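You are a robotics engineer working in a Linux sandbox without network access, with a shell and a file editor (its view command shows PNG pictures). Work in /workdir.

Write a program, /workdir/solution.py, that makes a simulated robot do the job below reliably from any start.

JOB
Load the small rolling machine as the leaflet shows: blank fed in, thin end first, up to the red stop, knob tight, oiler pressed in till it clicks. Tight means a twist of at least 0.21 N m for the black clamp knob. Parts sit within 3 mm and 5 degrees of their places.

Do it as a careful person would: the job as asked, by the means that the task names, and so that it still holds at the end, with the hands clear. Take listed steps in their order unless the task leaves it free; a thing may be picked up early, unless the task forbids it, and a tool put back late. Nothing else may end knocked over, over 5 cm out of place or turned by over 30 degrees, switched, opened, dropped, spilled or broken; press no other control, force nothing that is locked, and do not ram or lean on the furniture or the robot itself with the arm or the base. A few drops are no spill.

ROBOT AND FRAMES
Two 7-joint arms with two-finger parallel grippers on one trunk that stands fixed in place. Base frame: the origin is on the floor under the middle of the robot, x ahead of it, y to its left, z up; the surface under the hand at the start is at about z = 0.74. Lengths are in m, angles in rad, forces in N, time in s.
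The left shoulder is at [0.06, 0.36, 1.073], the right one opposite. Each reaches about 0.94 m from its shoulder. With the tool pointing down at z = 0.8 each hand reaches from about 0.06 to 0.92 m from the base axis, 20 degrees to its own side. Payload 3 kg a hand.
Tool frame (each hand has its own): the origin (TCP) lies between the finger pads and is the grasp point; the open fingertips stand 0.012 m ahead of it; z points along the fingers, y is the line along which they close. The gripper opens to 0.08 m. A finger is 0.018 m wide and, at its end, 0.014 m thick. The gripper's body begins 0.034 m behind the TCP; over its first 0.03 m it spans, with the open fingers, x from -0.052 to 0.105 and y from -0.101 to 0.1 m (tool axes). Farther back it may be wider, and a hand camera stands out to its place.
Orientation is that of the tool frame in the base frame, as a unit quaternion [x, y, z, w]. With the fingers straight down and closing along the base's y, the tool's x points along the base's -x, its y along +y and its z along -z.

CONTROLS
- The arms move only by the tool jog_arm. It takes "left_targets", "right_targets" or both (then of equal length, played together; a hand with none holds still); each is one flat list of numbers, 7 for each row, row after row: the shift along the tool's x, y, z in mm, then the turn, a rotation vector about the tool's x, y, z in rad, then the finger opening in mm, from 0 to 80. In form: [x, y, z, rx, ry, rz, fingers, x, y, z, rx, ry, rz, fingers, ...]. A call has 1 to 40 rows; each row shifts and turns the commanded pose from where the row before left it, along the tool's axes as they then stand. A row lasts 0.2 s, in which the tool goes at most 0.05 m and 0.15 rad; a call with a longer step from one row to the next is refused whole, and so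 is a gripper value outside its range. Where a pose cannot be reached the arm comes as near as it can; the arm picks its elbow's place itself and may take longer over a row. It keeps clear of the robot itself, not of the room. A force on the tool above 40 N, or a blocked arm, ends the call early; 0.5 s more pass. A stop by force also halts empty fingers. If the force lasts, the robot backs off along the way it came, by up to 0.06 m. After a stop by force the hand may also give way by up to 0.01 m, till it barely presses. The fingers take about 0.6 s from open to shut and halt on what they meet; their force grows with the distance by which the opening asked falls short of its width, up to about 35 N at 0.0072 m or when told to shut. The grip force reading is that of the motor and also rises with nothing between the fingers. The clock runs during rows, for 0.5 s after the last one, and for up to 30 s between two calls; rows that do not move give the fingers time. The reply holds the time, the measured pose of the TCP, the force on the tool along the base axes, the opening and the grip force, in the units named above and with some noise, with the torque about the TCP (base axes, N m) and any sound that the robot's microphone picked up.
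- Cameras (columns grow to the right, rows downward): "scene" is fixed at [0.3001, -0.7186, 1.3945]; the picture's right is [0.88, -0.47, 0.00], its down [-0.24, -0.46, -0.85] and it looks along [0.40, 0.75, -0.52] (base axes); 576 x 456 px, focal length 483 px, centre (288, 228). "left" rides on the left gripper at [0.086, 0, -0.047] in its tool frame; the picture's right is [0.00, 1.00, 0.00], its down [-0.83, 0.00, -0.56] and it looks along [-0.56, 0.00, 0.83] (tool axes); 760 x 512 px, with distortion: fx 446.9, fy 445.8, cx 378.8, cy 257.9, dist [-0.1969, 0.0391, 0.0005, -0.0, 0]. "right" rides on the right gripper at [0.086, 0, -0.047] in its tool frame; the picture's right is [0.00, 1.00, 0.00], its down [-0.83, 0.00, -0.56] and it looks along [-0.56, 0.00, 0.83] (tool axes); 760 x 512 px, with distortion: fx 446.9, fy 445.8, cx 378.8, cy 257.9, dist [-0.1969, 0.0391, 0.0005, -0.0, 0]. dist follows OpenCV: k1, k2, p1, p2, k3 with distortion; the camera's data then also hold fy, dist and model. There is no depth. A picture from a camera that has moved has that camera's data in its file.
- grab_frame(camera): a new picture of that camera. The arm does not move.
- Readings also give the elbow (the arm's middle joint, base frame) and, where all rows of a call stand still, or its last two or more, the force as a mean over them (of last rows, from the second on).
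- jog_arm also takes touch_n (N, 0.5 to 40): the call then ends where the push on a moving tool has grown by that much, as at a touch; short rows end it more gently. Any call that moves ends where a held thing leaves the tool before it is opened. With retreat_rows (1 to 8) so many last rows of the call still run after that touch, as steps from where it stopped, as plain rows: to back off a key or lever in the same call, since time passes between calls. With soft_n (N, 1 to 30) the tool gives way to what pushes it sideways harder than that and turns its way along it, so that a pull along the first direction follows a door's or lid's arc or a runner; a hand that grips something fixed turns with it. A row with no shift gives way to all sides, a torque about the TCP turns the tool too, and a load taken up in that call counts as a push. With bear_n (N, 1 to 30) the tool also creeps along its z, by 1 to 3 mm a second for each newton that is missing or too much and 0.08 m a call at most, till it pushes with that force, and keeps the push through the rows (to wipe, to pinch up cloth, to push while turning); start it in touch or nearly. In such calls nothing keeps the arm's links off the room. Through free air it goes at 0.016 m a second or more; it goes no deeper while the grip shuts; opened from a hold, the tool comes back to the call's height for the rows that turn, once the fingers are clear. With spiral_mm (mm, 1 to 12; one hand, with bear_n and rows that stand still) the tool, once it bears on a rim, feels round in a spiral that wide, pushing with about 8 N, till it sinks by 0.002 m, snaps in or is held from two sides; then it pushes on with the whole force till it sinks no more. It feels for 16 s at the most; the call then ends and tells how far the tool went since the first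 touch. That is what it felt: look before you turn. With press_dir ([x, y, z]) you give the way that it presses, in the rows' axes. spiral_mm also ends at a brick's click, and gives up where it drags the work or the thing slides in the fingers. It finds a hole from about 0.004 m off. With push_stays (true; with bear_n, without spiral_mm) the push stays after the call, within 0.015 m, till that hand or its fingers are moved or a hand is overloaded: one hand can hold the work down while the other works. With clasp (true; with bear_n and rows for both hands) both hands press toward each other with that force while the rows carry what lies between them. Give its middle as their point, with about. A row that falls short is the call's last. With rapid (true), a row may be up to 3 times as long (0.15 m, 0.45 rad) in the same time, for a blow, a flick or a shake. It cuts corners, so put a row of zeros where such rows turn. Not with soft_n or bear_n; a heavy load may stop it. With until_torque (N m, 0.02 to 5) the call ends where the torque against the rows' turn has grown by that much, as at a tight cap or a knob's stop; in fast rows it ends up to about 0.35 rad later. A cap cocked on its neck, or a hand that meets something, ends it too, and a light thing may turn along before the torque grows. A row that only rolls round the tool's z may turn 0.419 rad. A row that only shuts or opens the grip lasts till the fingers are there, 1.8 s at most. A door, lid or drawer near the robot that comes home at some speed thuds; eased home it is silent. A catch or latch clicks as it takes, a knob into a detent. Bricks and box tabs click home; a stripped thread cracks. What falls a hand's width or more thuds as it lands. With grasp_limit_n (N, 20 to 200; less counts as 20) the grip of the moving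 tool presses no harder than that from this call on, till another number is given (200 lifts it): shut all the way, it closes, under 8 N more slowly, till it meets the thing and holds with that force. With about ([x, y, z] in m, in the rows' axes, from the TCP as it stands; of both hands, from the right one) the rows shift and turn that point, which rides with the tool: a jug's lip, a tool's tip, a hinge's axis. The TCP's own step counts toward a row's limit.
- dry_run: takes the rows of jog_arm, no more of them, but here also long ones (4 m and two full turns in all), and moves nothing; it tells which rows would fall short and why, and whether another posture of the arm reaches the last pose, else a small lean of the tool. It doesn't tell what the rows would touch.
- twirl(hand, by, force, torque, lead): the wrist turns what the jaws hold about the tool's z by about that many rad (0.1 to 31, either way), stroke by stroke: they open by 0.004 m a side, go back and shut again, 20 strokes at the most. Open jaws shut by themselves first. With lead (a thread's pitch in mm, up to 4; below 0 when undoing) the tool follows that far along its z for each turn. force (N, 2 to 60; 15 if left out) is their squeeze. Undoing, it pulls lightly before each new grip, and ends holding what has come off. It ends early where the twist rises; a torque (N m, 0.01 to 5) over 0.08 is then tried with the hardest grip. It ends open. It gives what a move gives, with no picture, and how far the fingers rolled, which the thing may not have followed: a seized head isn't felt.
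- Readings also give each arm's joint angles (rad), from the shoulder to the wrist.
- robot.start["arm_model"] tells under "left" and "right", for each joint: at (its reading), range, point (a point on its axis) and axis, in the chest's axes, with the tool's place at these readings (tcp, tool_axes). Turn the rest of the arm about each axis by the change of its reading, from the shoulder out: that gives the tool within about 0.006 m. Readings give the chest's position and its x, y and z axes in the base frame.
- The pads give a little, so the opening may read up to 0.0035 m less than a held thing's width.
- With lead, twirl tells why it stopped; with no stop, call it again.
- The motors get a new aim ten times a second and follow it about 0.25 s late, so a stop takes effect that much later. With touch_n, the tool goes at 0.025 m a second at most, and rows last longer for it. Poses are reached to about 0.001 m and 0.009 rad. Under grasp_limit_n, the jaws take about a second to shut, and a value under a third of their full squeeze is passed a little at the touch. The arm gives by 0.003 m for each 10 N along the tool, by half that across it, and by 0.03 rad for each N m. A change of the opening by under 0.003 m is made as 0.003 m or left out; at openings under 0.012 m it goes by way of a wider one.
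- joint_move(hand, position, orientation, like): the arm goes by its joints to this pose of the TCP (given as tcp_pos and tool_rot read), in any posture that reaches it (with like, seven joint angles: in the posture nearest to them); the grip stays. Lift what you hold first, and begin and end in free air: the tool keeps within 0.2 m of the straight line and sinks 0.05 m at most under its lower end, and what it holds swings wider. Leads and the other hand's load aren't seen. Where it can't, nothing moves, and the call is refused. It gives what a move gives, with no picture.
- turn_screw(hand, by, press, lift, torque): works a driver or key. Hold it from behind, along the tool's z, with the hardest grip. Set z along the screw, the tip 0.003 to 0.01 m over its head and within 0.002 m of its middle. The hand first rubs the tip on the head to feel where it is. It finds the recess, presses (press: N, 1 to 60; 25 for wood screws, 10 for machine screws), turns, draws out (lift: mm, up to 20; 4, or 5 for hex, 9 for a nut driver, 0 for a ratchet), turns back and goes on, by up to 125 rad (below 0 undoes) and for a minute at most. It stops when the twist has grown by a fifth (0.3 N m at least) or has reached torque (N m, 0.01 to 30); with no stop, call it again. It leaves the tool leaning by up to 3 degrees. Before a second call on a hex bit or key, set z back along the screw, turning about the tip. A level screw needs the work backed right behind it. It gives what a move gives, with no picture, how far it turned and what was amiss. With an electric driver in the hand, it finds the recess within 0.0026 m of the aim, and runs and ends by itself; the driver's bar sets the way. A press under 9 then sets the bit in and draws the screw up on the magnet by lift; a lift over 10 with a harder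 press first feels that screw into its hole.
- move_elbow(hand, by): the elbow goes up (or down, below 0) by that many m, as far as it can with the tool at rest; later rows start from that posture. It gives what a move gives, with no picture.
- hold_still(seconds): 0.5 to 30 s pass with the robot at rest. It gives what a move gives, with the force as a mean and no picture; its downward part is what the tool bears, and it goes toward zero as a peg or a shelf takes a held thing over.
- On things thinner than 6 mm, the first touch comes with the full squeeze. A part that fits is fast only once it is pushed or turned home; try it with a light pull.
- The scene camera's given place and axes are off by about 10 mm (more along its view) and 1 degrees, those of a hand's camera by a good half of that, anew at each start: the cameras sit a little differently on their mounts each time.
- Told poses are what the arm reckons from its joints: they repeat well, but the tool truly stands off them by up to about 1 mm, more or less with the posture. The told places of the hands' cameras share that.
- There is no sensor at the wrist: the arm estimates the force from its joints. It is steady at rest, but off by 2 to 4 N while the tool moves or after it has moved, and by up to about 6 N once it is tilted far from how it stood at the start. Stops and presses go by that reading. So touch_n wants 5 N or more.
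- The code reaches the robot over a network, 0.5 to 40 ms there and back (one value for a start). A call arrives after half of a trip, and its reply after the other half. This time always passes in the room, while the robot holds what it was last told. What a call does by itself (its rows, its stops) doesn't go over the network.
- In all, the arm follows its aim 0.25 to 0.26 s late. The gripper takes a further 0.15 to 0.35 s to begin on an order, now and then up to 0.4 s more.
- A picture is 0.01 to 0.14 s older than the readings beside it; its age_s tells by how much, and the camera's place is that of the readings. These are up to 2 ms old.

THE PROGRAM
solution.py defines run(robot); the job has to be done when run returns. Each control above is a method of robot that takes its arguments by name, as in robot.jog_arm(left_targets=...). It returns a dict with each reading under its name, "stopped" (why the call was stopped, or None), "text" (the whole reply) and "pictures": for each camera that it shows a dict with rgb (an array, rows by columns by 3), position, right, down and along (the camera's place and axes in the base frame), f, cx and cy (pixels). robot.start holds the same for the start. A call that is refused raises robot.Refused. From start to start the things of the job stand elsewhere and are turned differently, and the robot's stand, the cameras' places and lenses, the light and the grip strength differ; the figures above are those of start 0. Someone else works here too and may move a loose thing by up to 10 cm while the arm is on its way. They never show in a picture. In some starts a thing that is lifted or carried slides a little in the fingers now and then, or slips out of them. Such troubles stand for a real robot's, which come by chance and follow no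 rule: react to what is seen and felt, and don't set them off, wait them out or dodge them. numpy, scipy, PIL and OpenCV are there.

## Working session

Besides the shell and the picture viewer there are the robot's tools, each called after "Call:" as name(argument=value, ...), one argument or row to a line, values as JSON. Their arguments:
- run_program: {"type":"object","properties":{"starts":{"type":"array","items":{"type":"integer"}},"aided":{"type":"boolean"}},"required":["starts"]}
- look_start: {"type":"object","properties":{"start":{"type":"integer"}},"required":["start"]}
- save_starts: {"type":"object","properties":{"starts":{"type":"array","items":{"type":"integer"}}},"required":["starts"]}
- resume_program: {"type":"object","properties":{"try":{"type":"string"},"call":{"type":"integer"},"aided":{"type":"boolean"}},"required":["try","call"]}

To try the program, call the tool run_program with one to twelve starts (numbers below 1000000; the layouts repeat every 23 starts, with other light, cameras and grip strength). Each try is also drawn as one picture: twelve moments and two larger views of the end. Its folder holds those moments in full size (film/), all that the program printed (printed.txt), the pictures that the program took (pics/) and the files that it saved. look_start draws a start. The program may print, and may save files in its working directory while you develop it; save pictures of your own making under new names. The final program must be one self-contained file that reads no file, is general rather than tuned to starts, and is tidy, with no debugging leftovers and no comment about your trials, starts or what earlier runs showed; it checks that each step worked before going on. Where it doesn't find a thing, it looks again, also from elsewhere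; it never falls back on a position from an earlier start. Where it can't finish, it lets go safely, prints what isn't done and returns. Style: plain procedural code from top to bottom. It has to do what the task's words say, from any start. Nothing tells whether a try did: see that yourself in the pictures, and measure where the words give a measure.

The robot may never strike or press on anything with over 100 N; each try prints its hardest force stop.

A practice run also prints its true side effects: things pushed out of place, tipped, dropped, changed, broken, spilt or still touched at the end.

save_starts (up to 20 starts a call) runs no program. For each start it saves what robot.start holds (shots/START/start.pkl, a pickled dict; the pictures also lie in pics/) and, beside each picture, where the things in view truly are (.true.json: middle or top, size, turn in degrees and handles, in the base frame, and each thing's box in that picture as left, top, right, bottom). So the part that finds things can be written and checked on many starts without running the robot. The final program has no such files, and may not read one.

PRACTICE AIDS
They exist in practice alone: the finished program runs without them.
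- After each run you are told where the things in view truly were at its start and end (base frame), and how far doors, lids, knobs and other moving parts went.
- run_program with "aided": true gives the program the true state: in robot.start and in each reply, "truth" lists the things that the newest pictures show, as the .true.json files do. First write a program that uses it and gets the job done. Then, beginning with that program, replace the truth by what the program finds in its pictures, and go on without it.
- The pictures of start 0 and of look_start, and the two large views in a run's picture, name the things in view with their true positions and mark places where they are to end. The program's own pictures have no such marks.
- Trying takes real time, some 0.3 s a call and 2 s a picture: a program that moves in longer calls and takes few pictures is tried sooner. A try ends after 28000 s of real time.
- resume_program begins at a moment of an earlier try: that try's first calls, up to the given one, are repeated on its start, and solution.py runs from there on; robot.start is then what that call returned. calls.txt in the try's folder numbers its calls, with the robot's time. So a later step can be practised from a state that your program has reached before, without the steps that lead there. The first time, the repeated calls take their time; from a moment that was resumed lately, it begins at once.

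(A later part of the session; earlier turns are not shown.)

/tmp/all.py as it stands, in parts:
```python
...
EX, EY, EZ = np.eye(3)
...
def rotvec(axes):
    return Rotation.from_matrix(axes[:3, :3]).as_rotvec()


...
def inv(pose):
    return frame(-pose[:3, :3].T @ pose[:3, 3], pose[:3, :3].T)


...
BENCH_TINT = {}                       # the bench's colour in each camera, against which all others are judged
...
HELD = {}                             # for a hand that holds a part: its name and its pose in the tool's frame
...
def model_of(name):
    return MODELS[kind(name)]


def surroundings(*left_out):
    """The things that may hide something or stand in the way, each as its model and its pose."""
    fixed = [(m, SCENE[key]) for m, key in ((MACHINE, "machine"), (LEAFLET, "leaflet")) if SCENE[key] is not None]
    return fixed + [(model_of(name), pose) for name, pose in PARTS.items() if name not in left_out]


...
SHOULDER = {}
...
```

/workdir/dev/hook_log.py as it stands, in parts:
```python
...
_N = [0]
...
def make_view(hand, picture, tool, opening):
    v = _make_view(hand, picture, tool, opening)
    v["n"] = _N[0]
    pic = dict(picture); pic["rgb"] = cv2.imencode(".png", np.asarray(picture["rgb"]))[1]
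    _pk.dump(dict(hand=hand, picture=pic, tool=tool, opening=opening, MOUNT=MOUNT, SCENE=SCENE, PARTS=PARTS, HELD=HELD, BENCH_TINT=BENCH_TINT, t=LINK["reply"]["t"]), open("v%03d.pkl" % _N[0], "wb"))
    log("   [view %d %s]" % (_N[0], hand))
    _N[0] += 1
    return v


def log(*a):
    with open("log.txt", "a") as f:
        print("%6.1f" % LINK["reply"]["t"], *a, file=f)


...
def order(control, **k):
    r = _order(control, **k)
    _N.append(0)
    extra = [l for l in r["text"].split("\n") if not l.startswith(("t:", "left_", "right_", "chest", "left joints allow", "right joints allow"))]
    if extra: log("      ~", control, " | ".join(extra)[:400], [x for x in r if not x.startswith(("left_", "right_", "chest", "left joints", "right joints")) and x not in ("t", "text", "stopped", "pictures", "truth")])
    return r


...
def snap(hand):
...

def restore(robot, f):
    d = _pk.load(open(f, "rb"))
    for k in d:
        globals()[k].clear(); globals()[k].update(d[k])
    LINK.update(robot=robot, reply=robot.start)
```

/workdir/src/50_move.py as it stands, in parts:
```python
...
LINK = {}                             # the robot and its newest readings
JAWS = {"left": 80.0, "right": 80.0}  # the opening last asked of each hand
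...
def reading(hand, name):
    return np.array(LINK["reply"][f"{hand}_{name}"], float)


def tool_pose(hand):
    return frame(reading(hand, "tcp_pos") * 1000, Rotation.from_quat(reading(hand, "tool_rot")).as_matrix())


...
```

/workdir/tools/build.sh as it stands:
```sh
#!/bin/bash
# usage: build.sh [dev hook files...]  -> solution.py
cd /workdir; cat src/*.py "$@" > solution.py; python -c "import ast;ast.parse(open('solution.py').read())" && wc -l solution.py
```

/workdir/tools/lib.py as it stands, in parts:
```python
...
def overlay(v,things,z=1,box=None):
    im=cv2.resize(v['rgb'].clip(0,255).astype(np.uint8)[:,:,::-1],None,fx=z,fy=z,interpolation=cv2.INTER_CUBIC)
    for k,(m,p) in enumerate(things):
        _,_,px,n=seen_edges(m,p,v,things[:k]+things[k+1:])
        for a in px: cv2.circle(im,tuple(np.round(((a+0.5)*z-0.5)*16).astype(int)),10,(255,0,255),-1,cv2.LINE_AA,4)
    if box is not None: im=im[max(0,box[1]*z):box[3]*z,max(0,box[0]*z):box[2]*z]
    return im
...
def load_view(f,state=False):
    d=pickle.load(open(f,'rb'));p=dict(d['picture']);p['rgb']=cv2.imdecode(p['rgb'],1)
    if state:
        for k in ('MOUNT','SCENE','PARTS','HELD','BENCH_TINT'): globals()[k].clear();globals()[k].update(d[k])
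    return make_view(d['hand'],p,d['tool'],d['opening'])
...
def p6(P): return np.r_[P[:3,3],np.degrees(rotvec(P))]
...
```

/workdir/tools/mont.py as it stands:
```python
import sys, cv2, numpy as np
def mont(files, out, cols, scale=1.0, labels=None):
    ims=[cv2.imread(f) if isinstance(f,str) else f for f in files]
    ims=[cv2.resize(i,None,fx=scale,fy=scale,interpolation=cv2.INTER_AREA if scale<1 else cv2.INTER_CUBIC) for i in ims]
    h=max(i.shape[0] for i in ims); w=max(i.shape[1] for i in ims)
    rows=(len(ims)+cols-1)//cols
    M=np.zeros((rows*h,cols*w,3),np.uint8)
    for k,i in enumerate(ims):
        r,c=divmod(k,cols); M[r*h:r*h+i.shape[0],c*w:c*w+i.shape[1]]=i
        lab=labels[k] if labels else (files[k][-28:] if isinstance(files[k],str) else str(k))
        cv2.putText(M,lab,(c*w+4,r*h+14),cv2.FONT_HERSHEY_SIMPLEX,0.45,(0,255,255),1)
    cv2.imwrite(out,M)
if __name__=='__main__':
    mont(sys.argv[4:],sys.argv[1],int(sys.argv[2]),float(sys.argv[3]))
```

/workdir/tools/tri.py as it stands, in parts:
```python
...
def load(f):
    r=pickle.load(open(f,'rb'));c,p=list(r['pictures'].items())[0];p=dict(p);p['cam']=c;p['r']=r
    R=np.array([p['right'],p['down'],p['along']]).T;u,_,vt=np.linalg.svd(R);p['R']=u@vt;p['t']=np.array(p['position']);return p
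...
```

```bash
cd /workdir && cat runs/010_start6/log.txt | cut -c1-220 | tail -n +14
```

```text
  36.7    find pusher 0.75 351 [ 618.93 -398.42  740.65    0.01    0.05  110.92]
  36.7    find stop 0.57 205 [569.94 181.4  740.68   0.     0.01  -5.14]
  36.7    find front rest 0.69 384 [571.67  -8.63 740.9    0.04  -0.01 101.11]
  36.7    find rear rest 0.66 167 [532.43 129.9  740.7    0.02  -0.    15.53]
  36.7    find guard 0.50 452 [ 775.12 -489.26  740.55   -0.     -0.   -140.98]
  36.7    find blank 0.77 1413 [ 684.64 -220.05  766.1     0.19 -127.19 -127.19]
  36.7    find bush 0.59 375 [ 603.02 -145.25  757.38   57.1   -98.94  -84.52]
  36.7    find oiler 0.44 213 [ 582.33 -292.95  752.71   89.29  -13.32  -13.32]
  36.7    find knob 0.65 224 [ 573.95 -246.79  741.9    -2.25   -1.84   10.11]
  36.7 ===== front rest call 22
  36.7 right 3.302445979858778 64.0 64.0 [ 532.43  129.88  786.7  -138.15  105.     12.1 ]
  70.2    [view 12 right]
  70.2    again front rest 0.72 [534.57 128.88 740.68   0.03   0.    15.04] [2.38 0.48]
  71.5    [view 13 right]
  71.5    again front rest 0.53 [534.6  129.52 740.8    0.04  -0.01  14.79] [0.66 0.25]
  71.5    again front rest 0.62 [534.64 128.96 740.83   0.06  -0.01  15.06] [0.58 0.27]
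  75.8    down None [-0.32  0.25  0.29  0.04 -0.25  0.04] [ 0.3 -1.  -0.6]
  77.6    grip 39.699999999999996 40 38.7 [ 0.1 -0.8 -0.5]
  82.5    [view 14 right]
  82.5    in hand front rest 0.68 [ 0.81 -0.44 -1.75 -0.   -1.6   0.03]
  82.5    machine [ 1.13 -1.94  1.11] [-0.01  0.03 -0.08]
  82.5    off [115.29   1.6 ]
  84.3    [view 15 right]
  84.3    in hand front rest 0.66 [-0.53  0.    0.53 -0.11  0.64  0.09]
  84.3    machine [ 0.89 -2.13  1.1 ] [-0.02  0.03 -0.12]
  84.3    off [1.   0.77]
  87.2    ready [-0.1   0.59  7.44  0.47  0.26 -0.07] [-0.2  0.4 -0.8]
  88.7    seat (0, 0) None short 0.4 [ 0.16  1.14  0.44  0.15 -0.07 -0.1 ] [0.2 1.  2.9] None
  92.3    [view 16 right]
  92.3    again front rest 0.70 [ 784.31 -100.75  755.53    0.23   -0.08    0.46] [3.14 0.5 ]
  92.3    placed [ 0.07  0.71 -0.94  0.24 -0.09  0.27]
  92.3 ===== rear rest call 44
  92.3 right 2.62941197796668 64.0 64.0 [ 571.69   -8.65  786.9    17.42 -179.14   -0.05]
  96.2    [view 17 right]
  96.2    again rear rest 0.77 [573.    -8.63 740.89   0.03  -0.03 101.29] [1.32 0.18]
  97.6    [view 18 right]
  97.6    again rear rest 0.60 [573.31  -8.72 740.89   0.01  -0.04 100.84] [0.31 0.46]
  97.6    again rear rest 0.68 [573.14  -8.66 740.92  -0.02  -0.06 101.34] [0.2 0.5]
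 102.6    down None [ 0.17  0.72 -0.88 -0.22  0.14 -0.02] [-1.  -0.3  0.1]
 105.3    grip 39.699999999999996 40 39.0 [-0.8  0.2  0.8]
 110.7    [view 19 right]
 110.7    in hand rear rest 0.68 [ 1.37 -0.41 -1.06  0.05 -1.3  -0.01]
 110.7    machine [ 0.98 -1.15  1.2 ] [-0.    0.07 -0.02]
 110.7    off [113.32   1.41]
 112.5    [view 20 right]
 112.5    in hand rear rest 0.66 [-0.34  0.15  0.64 -0.11 -0.    0.09]
 112.5    machine [ 1.31 -1.13 -0.48] [-0.   -0.04 -0.04]
 112.5    off [2.24 0.65]
 115.3    ready [-0.4  -0.28  8.17  0.12  0.4  -0.22] [ 0.9  0.8 -2.6]
 116.9       ~ jog_arm stopped in row 5 (right hand): the force on the tool changed by as much as was asked; the commanded pose now lies on the row's line, as far along as the tool got ['stopped in row 5 (right hand)']
 116.9    seat (0, 0) stopped in row 5 (right hand): the force on the tool changed by as much as was asked; the commanded pose now lies on the row's line, as far along as the tool got short 6.6 [-0.22 -0.84  6.56 -0.2  -
 119.6    ready [-0.12 -0.51  8.46 -0.04 -0.09 -0.07] [ 0.4  0.3 -1.1]
 121.1       ~ jog_arm stopped in row 5 (right hand): the force on the tool changed by as much as was asked; the commanded pose now lies on the row's line, as far along as the tool got ['stopped in row 5 (right hand)']
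 121.1    seat (np.float64(1.1), np.float64(0.0)) stopped in row 5 (right hand): the force on the tool changed by as much as was asked; the commanded pose now lies on the row's line, as far along as the tool got short 6.
 123.9    ready [-0.38 -0.63  7.75 -0.45 -0.01 -0.23] [-0.2 -0.8 -0.7]
 125.4    seat (np.float64(-1.1), np.float64(0.0)) None short 1.6 [-0.25 -1.04  1.56 -0.2   0.07 -0.06] [0.3 1.7 4.8] None
 129.1    [view 21 right]
 129.1    again rear rest 0.67 [ 783.95 -197.7   757.5     0.16    0.3  -179.68] [1.09 0.24]
 129.1    placed [-0.6  -0.14  1.02  0.2  -0.11  0.13]
 129.1 ===== stop call 75
 129.1 left 2.851033511344701 50.0 50.0 [569.95 181.39 841.18 127.62 116.66 -11.17]
 137.7    [view 22 left]
 137.7    again stop 0.78 [568.64 179.24 739.35  -0.52   0.72  -4.99] [2.23 0.89]
 138.8    [view 23 left]
 138.8    again stop 0.77 [568.86 179.12 739.38  -0.52   0.7   -4.24] [0.24 0.75]
 138.8    again stop 0.75 [568.82 179.26 739.42  -0.51   0.69  -4.37] [0.15 0.14]
 142.7    down None [ 0.13  0.02 -0.32 -0.1  -0.04  0.01] [ 1.1 -1.2  0.8]
 144.5    grip 25.4 26 38.3 [ 1.3 -0.2  1.1]
 152.4    [view 24 left]
 152.4    in hand stop 0.59 [-0.89 -0.74 -0.55 -0.52  0.29 -1.59]
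 152.4    machine [ 0.16 -0.67 -0.9 ] [ 0.03  0.08 -0.05]
 152.4    off [110.87   1.53]
 154.2    [view 25 left]
 154.2    in hand stop 0.63 [ 0.14 -0.37 -0.17 -0.2  -1.01 -0.84]
 154.2    machine [-0.1  -0.67 -0.91] [-0.04  0.03  0.01]
 154.2    off [1.21 1.5 ]
 155.2    [view 26 left]
 155.2    in hand stop 0.65 [ 0.22  0.07  0.01 -0.06 -0.06 -0.06]
 155.2    machine [-0.11 -0.15 -0.91] [-0.1   0.03  0.06]
 155.2    off [0.36 0.41]
 158.1    ready [-0.15  0.55 14.19  0.17  0.14 -0.22] [-0.3 -3.5  0.1]
 159.9       ~ jog_arm stopped in row 6 (left hand): the force on the tool changed by as much as was asked; the commanded pose now lies on the row's line, as far along as the tool got ['stopped in row 6 (left hand)']
 159.9    seat (0, 0) stopped in row 6 (left hand): the force on the tool changed by as much as was asked; the commanded pose now lies on the row's line, as far along as the tool got short 12.0 [-0.13  0.9  11.98  0.09 -
 162.6    ready [-0.36 -1.17 13.89 -0.47  0.32 -0.23] [ 0.4 -1.3 -2.3]
 164.3       ~ jog_arm stopped in row 6 (left hand): the force on the tool changed by as much as was asked; the commanded pose now lies on the row's line, as far along as the tool got ['stopped in row 6 (left hand)']
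 164.3    seat (np.float64(1.1), np.float64(0.0)) stopped in row 6 (left hand): the force on the tool changed by as much as was asked; the commanded pose now lies on the row's line, as far along as the tool got short 11.
 167.1    ready [-0.15  0.29 14.69  0.02  0.31 -0.15] [-0.4 -1.  -2.5]
 168.9       ~ jog_arm stopped in row 6 (left hand): the force on the tool changed by as much as was asked; the commanded pose now lies on the row's line, as far along as the tool got ['stopped in row 6 (left hand)']
 168.9    seat (np.float64(-1.1), np.float64(0.0)) stopped in row 6 (left hand): the force on the tool changed by as much as was asked; the commanded pose now lies on the row's line, as far along as the tool got short 11
 171.6    ready [ 0.75  0.58 13.98  0.24 -0.43 -0.25] [ 1.5 -1.3 -1.7]
 173.3       ~ jog_arm stopped in row 6 (left hand): the force on the tool changed by as much as was asked; the commanded pose now lies on the row's line, as far along as the tool got ['stopped in row 6 (left hand)']
 173.3    seat (np.float64(0.0), np.float64(1.1)) stopped in row 6 (left hand): the force on the tool changed by as much as was asked; the commanded pose now lies on the row's line, as far along as the tool got short 11.
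 176.0    ready [ 0.71  0.64 14.08  0.17 -0.35 -0.26] [ 0.4 -1.7 -1. ]
 177.9       ~ jog_arm stopped in row 7 (left hand): the force on the tool changed by as much as was asked; the commanded pose now lies on the row's line, as far along as the tool got ['stopped in row 7 (left hand)']
 177.9    seat (np.float64(-0.0), np.float64(-1.1)) stopped in row 7 (left hand): the force on the tool changed by as much as was asked; the commanded pose now lies on the row's line, as far along as the tool got short 1
 180.6    ready [ 0.4  -0.08 13.98  0.09 -0.07  0.13] [ 0.1 -1.9 -1.1]
 182.3       ~ jog_arm stopped in row 6 (left hand): the force on the tool changed by as much as was asked; the commanded pose now lies on the row's line, as far along as the tool got ['stopped in row 6 (left hand)']
 182.3    seat (np.float64(0.8), np.float64(0.8)) stopped in row 6 (left hand): the force on the tool changed by as much as was asked; the commanded pose now lies on the row's line, as far along as the tool got short 11.
 185.1    ready [-0.5   0.41 14.29 -0.06  0.42  0.09] [ 0.7 -0.1 -3.1]
 186.9       ~ jog_arm stopped in row 6 (left hand): the force on the tool changed by as much as was asked; the commanded pose now lies on the row's line, as far along as the tool got ['stopped in row 6 (left hand)']
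 186.9    seat (np.float64(-0.8), np.float64(-0.8)) stopped in row 6 (left hand): the force on the tool changed by as much as was asked; the commanded pose now lies on the row's line, as far along as the tool got short 1
 189.6    ready [-0.66  0.79 14.09  0.02  0.33  0.09] [-0.4 -0.1 -4.5]
 191.4       ~ jog_arm stopped in row 6 (left hand): the force on the tool changed by as much as was asked; the commanded pose now lies on the row's line, as far along as the tool got ['stopped in row 6 (left hand)']
 191.4    seat (np.float64(-0.8), np.float64(0.8)) stopped in row 6 (left hand): the force on the tool changed by as much as was asked; the commanded pose now lies on the row's line, as far along as the tool got short 12
 194.1    ready [ 0.14 -0.12 13.78  0.09  0.08 -0.05] [ 1.8  0.  -3.1]
 195.8       ~ jog_arm stopped in row 6 (left hand): the force on the tool changed by as much as was asked; the commanded pose now lies on the row's line, as far along as the tool got ['stopped in row 6 (left hand)']
 195.8    seat (np.float64(0.8), np.float64(-0.8)) stopped in row 6 (left hand): the force on the tool changed by as much as was asked; the commanded pose now lies on the row's line, as far along as the tool got short 11
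 198.6    ready [ 0.46  0.2  14.18  0.09  0.08 -0.05] [-0.1  0.4 -2.6]
 200.3       ~ jog_arm stopped in row 6 (left hand): the force on the tool changed by as much as was asked; the commanded pose now lies on the row's line, as far along as the tool got ['stopped in row 6 (left hand)']
 200.3    seat (np.float64(2.2), np.float64(0.0)) stopped in row 6 (left hand): the force on the tool changed by as much as was asked; the commanded pose now lies on the row's line, as far along as the tool got short 12.
 203.1    ready [-1.1  -0.24 13.69 -0.39  0.29  0.42] [-0.6 -2.4 -1.8]
 204.7       ~ jog_arm stopped in row 6 (left hand): the force on the tool changed by as much as was asked; the commanded pose now lies on the row's line, as far along as the tool got ['stopped in row 6 (left hand)']
 204.7    seat (np.float64(-2.2), np.float64(0.0)) stopped in row 6 (left hand): the force on the tool changed by as much as was asked; the commanded pose now lies on the row's line, as far along as the tool got short 12
 207.4    ready [-0.96  0.1  14.79  0.26  0.09  0.19] [-0.8 -0.4 -2. ]
 209.3       ~ jog_arm stopped in row 7 (left hand): the force on the tool changed by as much as was asked; the commanded pose now lies on the row's line, as far along as the tool got ['stopped in row 7 (left hand)']
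 209.3    seat (np.float64(0.0), np.float64(2.2)) stopped in row 7 (left hand): the force on the tool changed by as much as was asked; the commanded pose now lies on the row's line, as far along as the tool got short 12.
 212.1    ready [-0.07 -0.56 14.09 -0.23  0.1   0.11] [ 0.7 -0.5 -3.6]
 214.2    seat (np.float64(-0.0), np.float64(-2.2)) None short 0.4 [-0.98 -0.18  0.39 -0.23  0.1   0.11] [-0.6 -0.4  2. ] None
 217.4    [view 27 left]
 217.4    again stop 0.67 [ 784.36   92.72  757.43   -0.39    3.17 -179.34] [1.55 1.94]
 217.4    placed [0.74 3.47 0.98 2.03 0.24 0.45]
 217.4 ===== bush call 148
 217.4 right 4.429180737324946 58.0 58.0 [ 608.38 -148.35  762.17 -170.37   45.68   16.42]
 230.9    [view 28 right]
 230.9    again bush 0.75 [ 604.79 -145.51  757.37   56.96  -99.09  -84.65] [1.8 0.2]
 232.4    [view 29 right]
 232.4    again bush 0.84 [ 604.34 -145.69  757.45   56.95  -99.11  -84.65] [0.49 0.02]
 232.4    again bush 0.72 [ 604.59 -145.74  757.55   56.84  -99.26  -84.75] [0.29 0.17]
 237.8    down None [ 0.61 -0.62  0.43  0.05  0.01 -0.01] [ 0.4  0.9 -0.5]
 240.0    grip 33.2 34 39.1 [ 0.9 -1.2  0.7]
 247.6       ~ jog_arm right hand out of reach, approached as far as the arm can: row 15 (row 15: joint 5 at its end (1 is at the shoulder); short by 0.006 m and 0.052 rad) ['right hand out of reach, approached as far as
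```

```bash
cd /workdir && sed -n 13p runs/010_start6/log.txt; tail -1 runs/010_start6/log.txt; cat > /tmp/a.py <<'E'
exec(open('/workdir/tools/lib.py').read())
def log(*a): print(*a)
exec(open('/workdir/src/80_act.py').read())
ims=[]
for n in (26,27,20):
    v=load_view(f'/workdir/runs/010_start6/v{n:03d}.pkl',True)
    things=surroundings()+[(model_of(nm),v['tool']@ih) for nm,ih in HELD.values()]
    print(n,p6(v['tool']))
    ims.append(overlay(v,things,2,(180,100,580,480)))
cv2.imwrite('/tmp/o.png',np.hstack(ims[:2]))
E
python /tmp/a.py
```

```text
  36.7 [783.91   0.24 740.46  -0.01   0.01   0.19] [array([  9.28,   6.72, -13.17,  -0.54,   0.24,  -0.59]), array([ 7.62, -0.79, -7.42, -0.29, -0.39, -0.57])]
 247.6       ~ jog_arm right hand out of reach, approached as far as the arm can: row 15 (row 15: joint 5 at its end (1 is at the shoulder); short by 0.006 m and 0.052 rad) ['right hand out of reach, approached as far as the arm can']
26 [ 783.     88.2   871.3  -119.42  124.79    9.88]
27 [ 783.3    91.7   924.4  -120.05  124.57    9.02]
20 [ 784.5  -197.1   812.9   126.47 -126.47    0.72]
```

View /tmp/o.png

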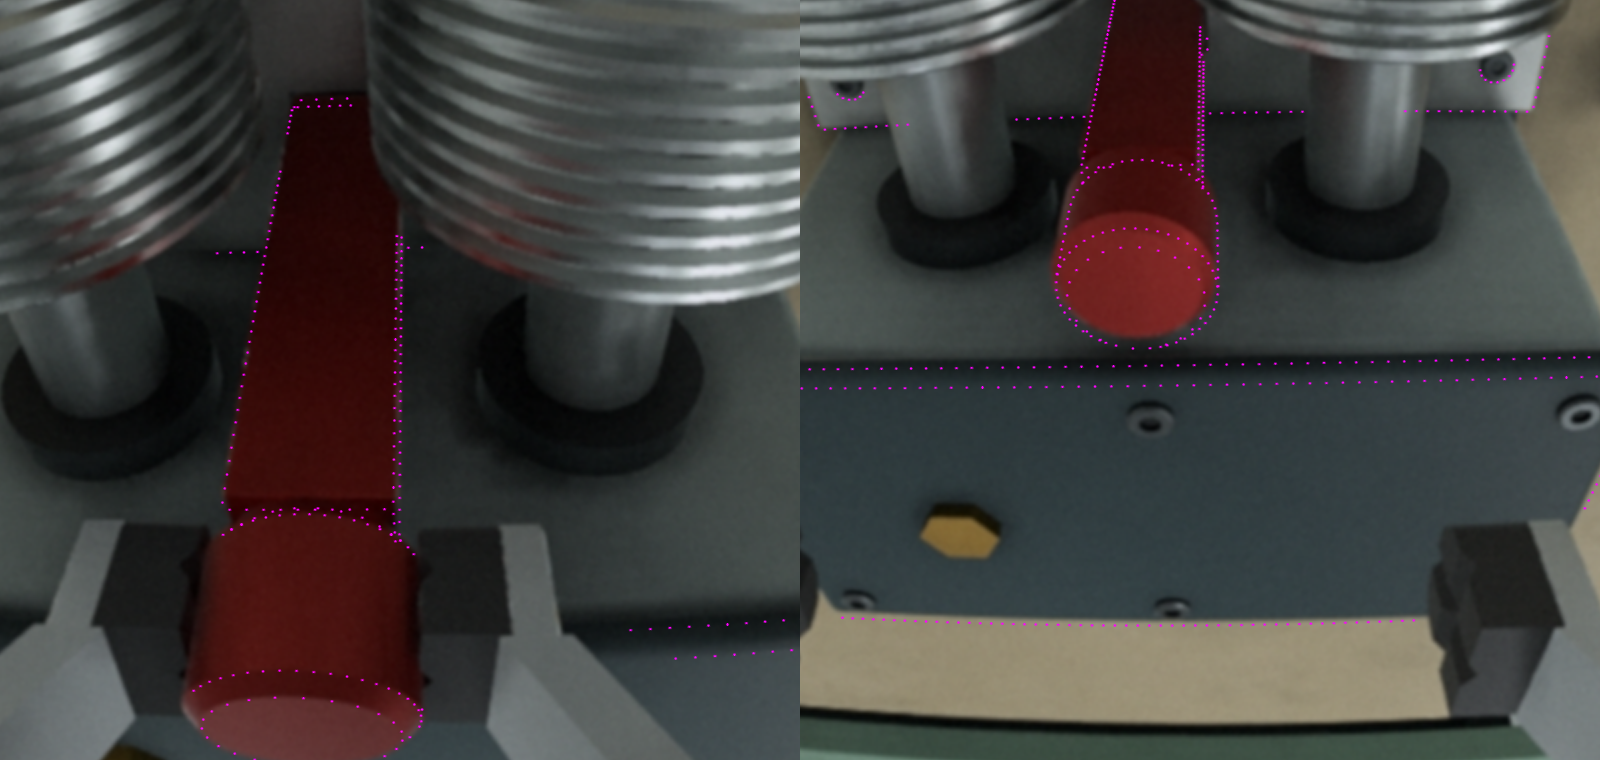

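```bash
cd /workdir && grep -n " 155.2 s" runs/010_start6/calls.txt; python - <<'E'
s=open('dev/hook_log.py').read()
s=s.replace('''print("%6.1f" % LINK["reply"]["t"], *a, file=f)''','''print("%6.1f #%d" % (LINK["reply"]["t"], len(_N) - 1), *a, file=f)''')
s=s.replace('''" | ".join(extra)[:400], [x for''','''" | ".join(extra).replace("the force on the tool changed by as much as was asked; the commanded pose now lies on the row's line, as far along as the tool got", "TOUCH")[:400], [x for''')
s=s.replace('''if not x.startswith(("left_", "right_", "chest", "left joints", "right joints"))''','''if not x.startswith(("left_", "right_", "chest", "left joints", "right joints", "stopped in"))''')
s=s.replace('''    for k in d:
        globals()[k].clear(); globals()[k].update(d[k])
    LINK.update(robot=robot, reply=robot.start)''','''    for k in ("MOUNT", "SCENE", "PARTS", "HELD", "BENCH_TINT", "JAWS", "SHOULDER"):
        if k in d:
            globals()[k].clear(); globals()[k].update(d[k])
    LINK.update(robot=robot, reply=robot.start)
    if not SHOULDER:
        SHOULDER.update(left=np.array([60, 360, 1073.]), right=np.array([60, -360, 1073.]))
    for h in HELD: JAWS[h] = 0.0
    _N.extend([0] * call)''').replace('def restore(robot, f):','def restore(robot, f, call=0):')
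s=s.replace('''BENCH_TINT=BENCH_TINT, t=LINK''','''BENCH_TINT=BENCH_TINT, JAWS=JAWS, SHOULDER=SHOULDER, t=LINK''')
open('dev/hook_log.py','w').write(s)
E
cat > dev/hook_b.py <<'E'


def run(robot):
    restore(robot, "/workdir/runs/010_start6/v026.pkl", 93)
    hand = "left"
    T0 = tool_pose(hand)
    R = T0[:3, :3]
    def step(d, still=1, **k):
        a = tool_pose(hand)
        rows = [[*(R.T @ np.array(d, float)), 0, 0, 0, 0]] + [[0] * 7] * still
        order("jog_arm", left_targets=np.ravel(rows).tolist(), **k)
        b = tool_pose(hand)
        log(d, b[:3, 3] - a[:3, 3], "total", b[:3, 3] - T0[:3, 3], np.degrees(rotvec(b @ inv(T0))), reading(hand, "force"))
    for d in [(0, 0, 0), (0, 0, 0), (0, 0, 5), (0, 0, 0), (0.5, 0, 0), (0.5, 0, 0), (0.5, 0, 0), (0.5, 0, 0), (-0.5, 0, 0), (-0.5, 0, 0), (-0.5, 0, 0), (-0.5, 0, 0),
              (0, 1, 0), (0, 1, 0), (0, -1, 0), (0, -1, 0), (0, 0, -5), (0, 0, 0), (0, 0, 0)]:
        step(d)
    order("hold_still", seconds=1)
    log(tool_pose(hand)[:3, 3] - T0[:3, 3])
    r = order("jog_arm", left_targets=[0] * 14, bear_n=10, spiral_mm=4, press_dir=(R.T @ -EZ).tolist())
    log(r["stopped"], tool_pose(hand)[:3, 3] - T0[:3, 3], np.degrees(rotvec(tool_pose(hand) @ inv(T0))), reading(hand, "force"))
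    log(r["text"])
    snap(hand)
E
tools/build.sh dev/hook_log.py dev/hook_b.py
```

```text
91:91 155.2 s jog_arm
92:92 155.2 s grab_frame
1485 solution.py
```

Call:
resume_program(
  try="runs/010_start6",
  call=92,
  aided=true,
)

```text
start 6: the program ran to its end; ended at 192 s after 22 calls; force stops 0; side effects: depth stop is still touched; picture: runs/011_start6/film.png
truly, at the start (base frame, m): green vee rest middle [0.573, -0.009, 0.769], turned 11.0 degrees; green vee rest middle [0.534, 0.13, 0.769], turned -75.0 degrees; red depth stop middle [0.571, 0.181, 0.796], turned -93.0 degrees; bronze guide bush middle [0.597, -0.141, 0.756], turned -30.0 degrees; short steel blank middle [0.685, -0.22, 0.766], turned -90.0 degrees; blue pusher block middle [0.611, -0.401, 0.774], turned 21.0 degrees; clear die guard middle [0.775, -0.489, 0.803], turned -51.0 degrees; black clamp knob middle [0.574, -0.246, 0.752], turned 99.0 degrees; brass drip oiler middle [0.576, -0.314, 0.752], turned 73.0 degrees
truly, at the end (base frame, m): green vee rest middle [0.785, -0.198, 0.785], turned 90.0 degrees; green vee rest middle [0.785, -0.102, 0.785], turned -90.0 degrees; red depth stop middle [0.783, 0.084, 0.824], turned 88.0 degrees; bronze guide bush middle [0.597, -0.141, 0.756], turned -30.0 degrees; short steel blank middle [0.685, -0.22, 0.766], turned -90.0 degrees; blue pusher block middle [0.611, -0.401, 0.774], turned 21.0 degrees; clear die guard middle [0.775, -0.489, 0.803], turned -51.0 degrees; black clamp knob middle [0.574, -0.246, 0.752], turned 99.0 degrees; brass drip oiler middle [0.576, -0.314, 0.752], turned 73.0 degrees; leaflet middle [1.072, -0.199, 0.873], turned -97.0 degrees
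```

```bash
cd /workdir && cat runs/011_start6/log.txt | cut -c1-600; python - <<'E'
import pickle
for t in pickle.load(open('runs/011_start6/t000.pkl','rb')): print(t)
E
```

```text
 156.2 #94 (0, 0, 0) [ 0.  -0.1  0.1] total [ 0.  -0.1  0.1] [0. 0. 0.] [-0.8 -3.1 -1.4]
 157.1 #95 (0, 0, 0) [0. 0. 0.] total [ 0.  -0.1  0.1] [0. 0. 0.] [-1.1 -3.1 -1.4]
 158.0 #96 (0, 0, 5) [0.  0.  5.2] total [ 0.  -0.1  5.3] [0. 0. 0.] [-1.  -2.6 -1.7]
 158.9 #97 (0, 0, 0) [ 0.   0.  -0.2] total [ 0.  -0.1  5.1] [0. 0. 0.] [-0.9 -2.5 -1.7]
 159.9 #98 (0.5, 0, 0) [0.  0.  0.1] total [ 0.  -0.1  5.2] [0. 0. 0.] [-1.  -2.5 -1.7]
 160.8 #99 (0.5, 0, 0) [1.1 0.1 0.2] total [1.1 0.  5.4] [0. 0. 0.] [-0.4 -1.9 -1.9]
 161.7 #100 (0.5, 0, 0) [ 0.1  0.1 -0.1] total [1.2 0.1 5.3] [0. 0. 0.] [-0.3 -1.9 -2. ]
 162.6 #101 (0.5, 0, 0) [ 0.9  0.1 -0.5] total [2.1 0.2 4.8] [0. 0. 0.] [-0.4 -1.8 -1.9]
 163.5 #102 (-0.5, 0, 0) [0.1 0.1 0.5] total [2.2 0.3 5.3] [0. 0. 0.] [-0.4 -1.6 -1.8]
 164.4 #103 (-0.5, 0, 0) [-1.2 -0.2  0.1] total [1.  0.1 5.4] [0. 0. 0.] [ 0.7 -0.9 -1.7]
 165.4 #104 (-0.5, 0, 0) [ 0.  -0.1 -0.1] total [1.  0.  5.3] [0. 0. 0.] [ 0.6 -0.9 -1.7]
 166.3 #105 (-0.5, 0, 0) [-1.1  0.4  0. ] total [-0.1  0.4  5.3] [0. 0. 0.] [ 0.4 -1.4 -2. ]
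 167.2 #106 (0, 1, 0) [ 0.2  0.7 -0.3] total [0.1 1.1 5. ] [0. 0. 0.] [ 0.1 -1.  -1.8]
 168.1 #107 (0, 1, 0) [-0.2  1.3  0. ] total [-0.1  2.4  5. ] [0. 0. 0.] [ 0.5 -1.2 -2.6]
 169.0 #108 (0, -1, 0) [ 0.1 -1.  -0.1] total [0.  1.4 4.9] [0. 0. 0.] [ 0.2 -1.1 -2.1]
 169.9 #109 (0, -1, 0) [ 0.1 -1.   0.6] total [0.1 0.4 5.5] [0. 0. 0.] [ 0.7 -1.1 -2.6]
 170.9 #110 (0, 0, -5) [ 0.1  0.  -5. ] total [0.2 0.4 0.5] [0. 0. 0.] [ 1.6 -1.3 -1.9]
 171.8 #111 (0, 0, 0) [ 0.   0.1 -0.5] total [0.2 0.5 0. ] [0. 0. 0.] [ 1.6 -1.4 -1.9]
 172.7 #112 (0, 0, 0) [0.  0.  0.1] total [0.2 0.5 0.1] [0. 0. 0.] [ 1.6 -1.4 -1.9]
 174.2 #113 [0.2 0.5 0.1]
 191.5 #114       ~ jog_arm the left tool went since the first touch: [-0.0015, -0.0021, -0.0012] ['the left tool went since the first touch']
 191.5 #114 None [-1.3 -1.8 -5.2] [-0.42 -0.4   0.05] [ 3.6 -2.   4.5]
 191.5 #114 t: 191.5
left_tcp_pos: [0.7816, 0.0864, 0.8661]
left_tool_rot: [-0.69, 0.72, 0.052, 0.061]
left_force: [3.6, -2.0, 4.5]
left_mean force: [0.21, -0.01, 5.98]
left_torque: [-0.06, 0.07, 0.01]
left_grip_width: 0.0254
left_grip_force: 38.6
left_joint angles: [0.897, 1.295, -1.059, 0.969, 0.876, 1.33, 1.632]
left_elbow: [0.313, 0.159, 1.1202]
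right_tcp_pos: [0.3905, -0.468, 1.0695]
right_tool_rot: [-0.002, 1.0, -0.001, 0.0]
right_force: [-1.1, 0.0, 0.3]
right_mean force: [-0.7, -0.62, 0.21]
right_torque: [0.06, -0.03, 0.0]
right_grip_width: 0.0797
right_grip_force: 0.1
right_joint angles: [-0.023, -0.654, -0.269, 2.669, -0.183, 1.117, -0.161]
right_elbow: [-0.07, -0.379, 1.372]
left joints allow a turn about the tool's z of: [5.585, -0.349]
the left tool went since the first touch: [-0.0015, -0.0021, -0.0012]
chest position: [0.0001, -0.0, 1.0731]
chest axes: [[1.0, 0.0, 0.0001], [0.0, 1.0, 0.0], [-0.0001, 0.0, 1.0]]
 191.5 #115    [view 0 left]
{'name': 'green vee rest', 'centre': [0.785, -0.198, 0.785], 'size': [0.024, 0.04, 0.057], 'yaw': 90.0, 'tilt': 0, 'foot_top_z': [0.756, 0.813]}
{'name': 'green vee rest', 'centre': [0.785, -0.102, 0.785], 'size': [0.024, 0.04, 0.057], 'yaw': -90.0, 'tilt': 0, 'foot_top_z': [0.756, 0.813]}
{'name': 'red depth stop', 'centre': [0.783, 0.084, 0.824], 'size': [0.026, 0.026, 0.112], 'yaw': 88.0, 'tilt': 2, 'foot_top_z': [0.767, 0.88]}
{'name': 'bronze guide bush', 'centre': [0.597, -0.141, 0.756], 'size': [0.038, 0.034, 0.034], 'yaw': -30.0, 'tilt': 9, 'foot_top_z': [0.736, 0.775]}
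{'name': 'short steel blank', 'centre': [0.685, -0.22, 0.766], 'size': [0.3, 0.014, 0.014], 'yaw': -90.0, 'tilt': 0, 'foot_top_z': [0.759, 0.773]}
{'name': 'blue pusher block', 'centre': [0.611, -0.401, 0.774], 'size': [0.053, 0.05, 0.068], 'yaw': 21.0, 'tilt': 0, 'foot_top_z': [0.74, 0.808]}
{'name': 'clear die guard', 'centre': [0.775, -0.489, 0.803], 'size': [0.056, 0.178, 0.126], 'yaw': -51.0, 'tilt': 0, 'foot_top_z': [0.74, 0.866]}
{'name': 'black clamp knob', 'centre': [0.574, -0.246, 0.752], 'size': [0.033, 0.033, 0.024], 'yaw': 99.0, 'tilt': 0, 'foot_top_z': [0.74, 0.764]}
{'name': 'brass drip oiler', 'centre': [0.576, -0.314, 0.752], 'size': [0.024, 0.024, 0.046], 'yaw': 73.0, 'tilt': 90, 'foot_top_z': [0.74, 0.764]}
{'name': 'leaflet', 'centre': [1.072, -0.199, 0.873], 'size': [0.42, 0.193, 0.265], 'yaw': -97.0, 'tilt': 0, 'foot_top_z': [0.74, 1.005]}
```

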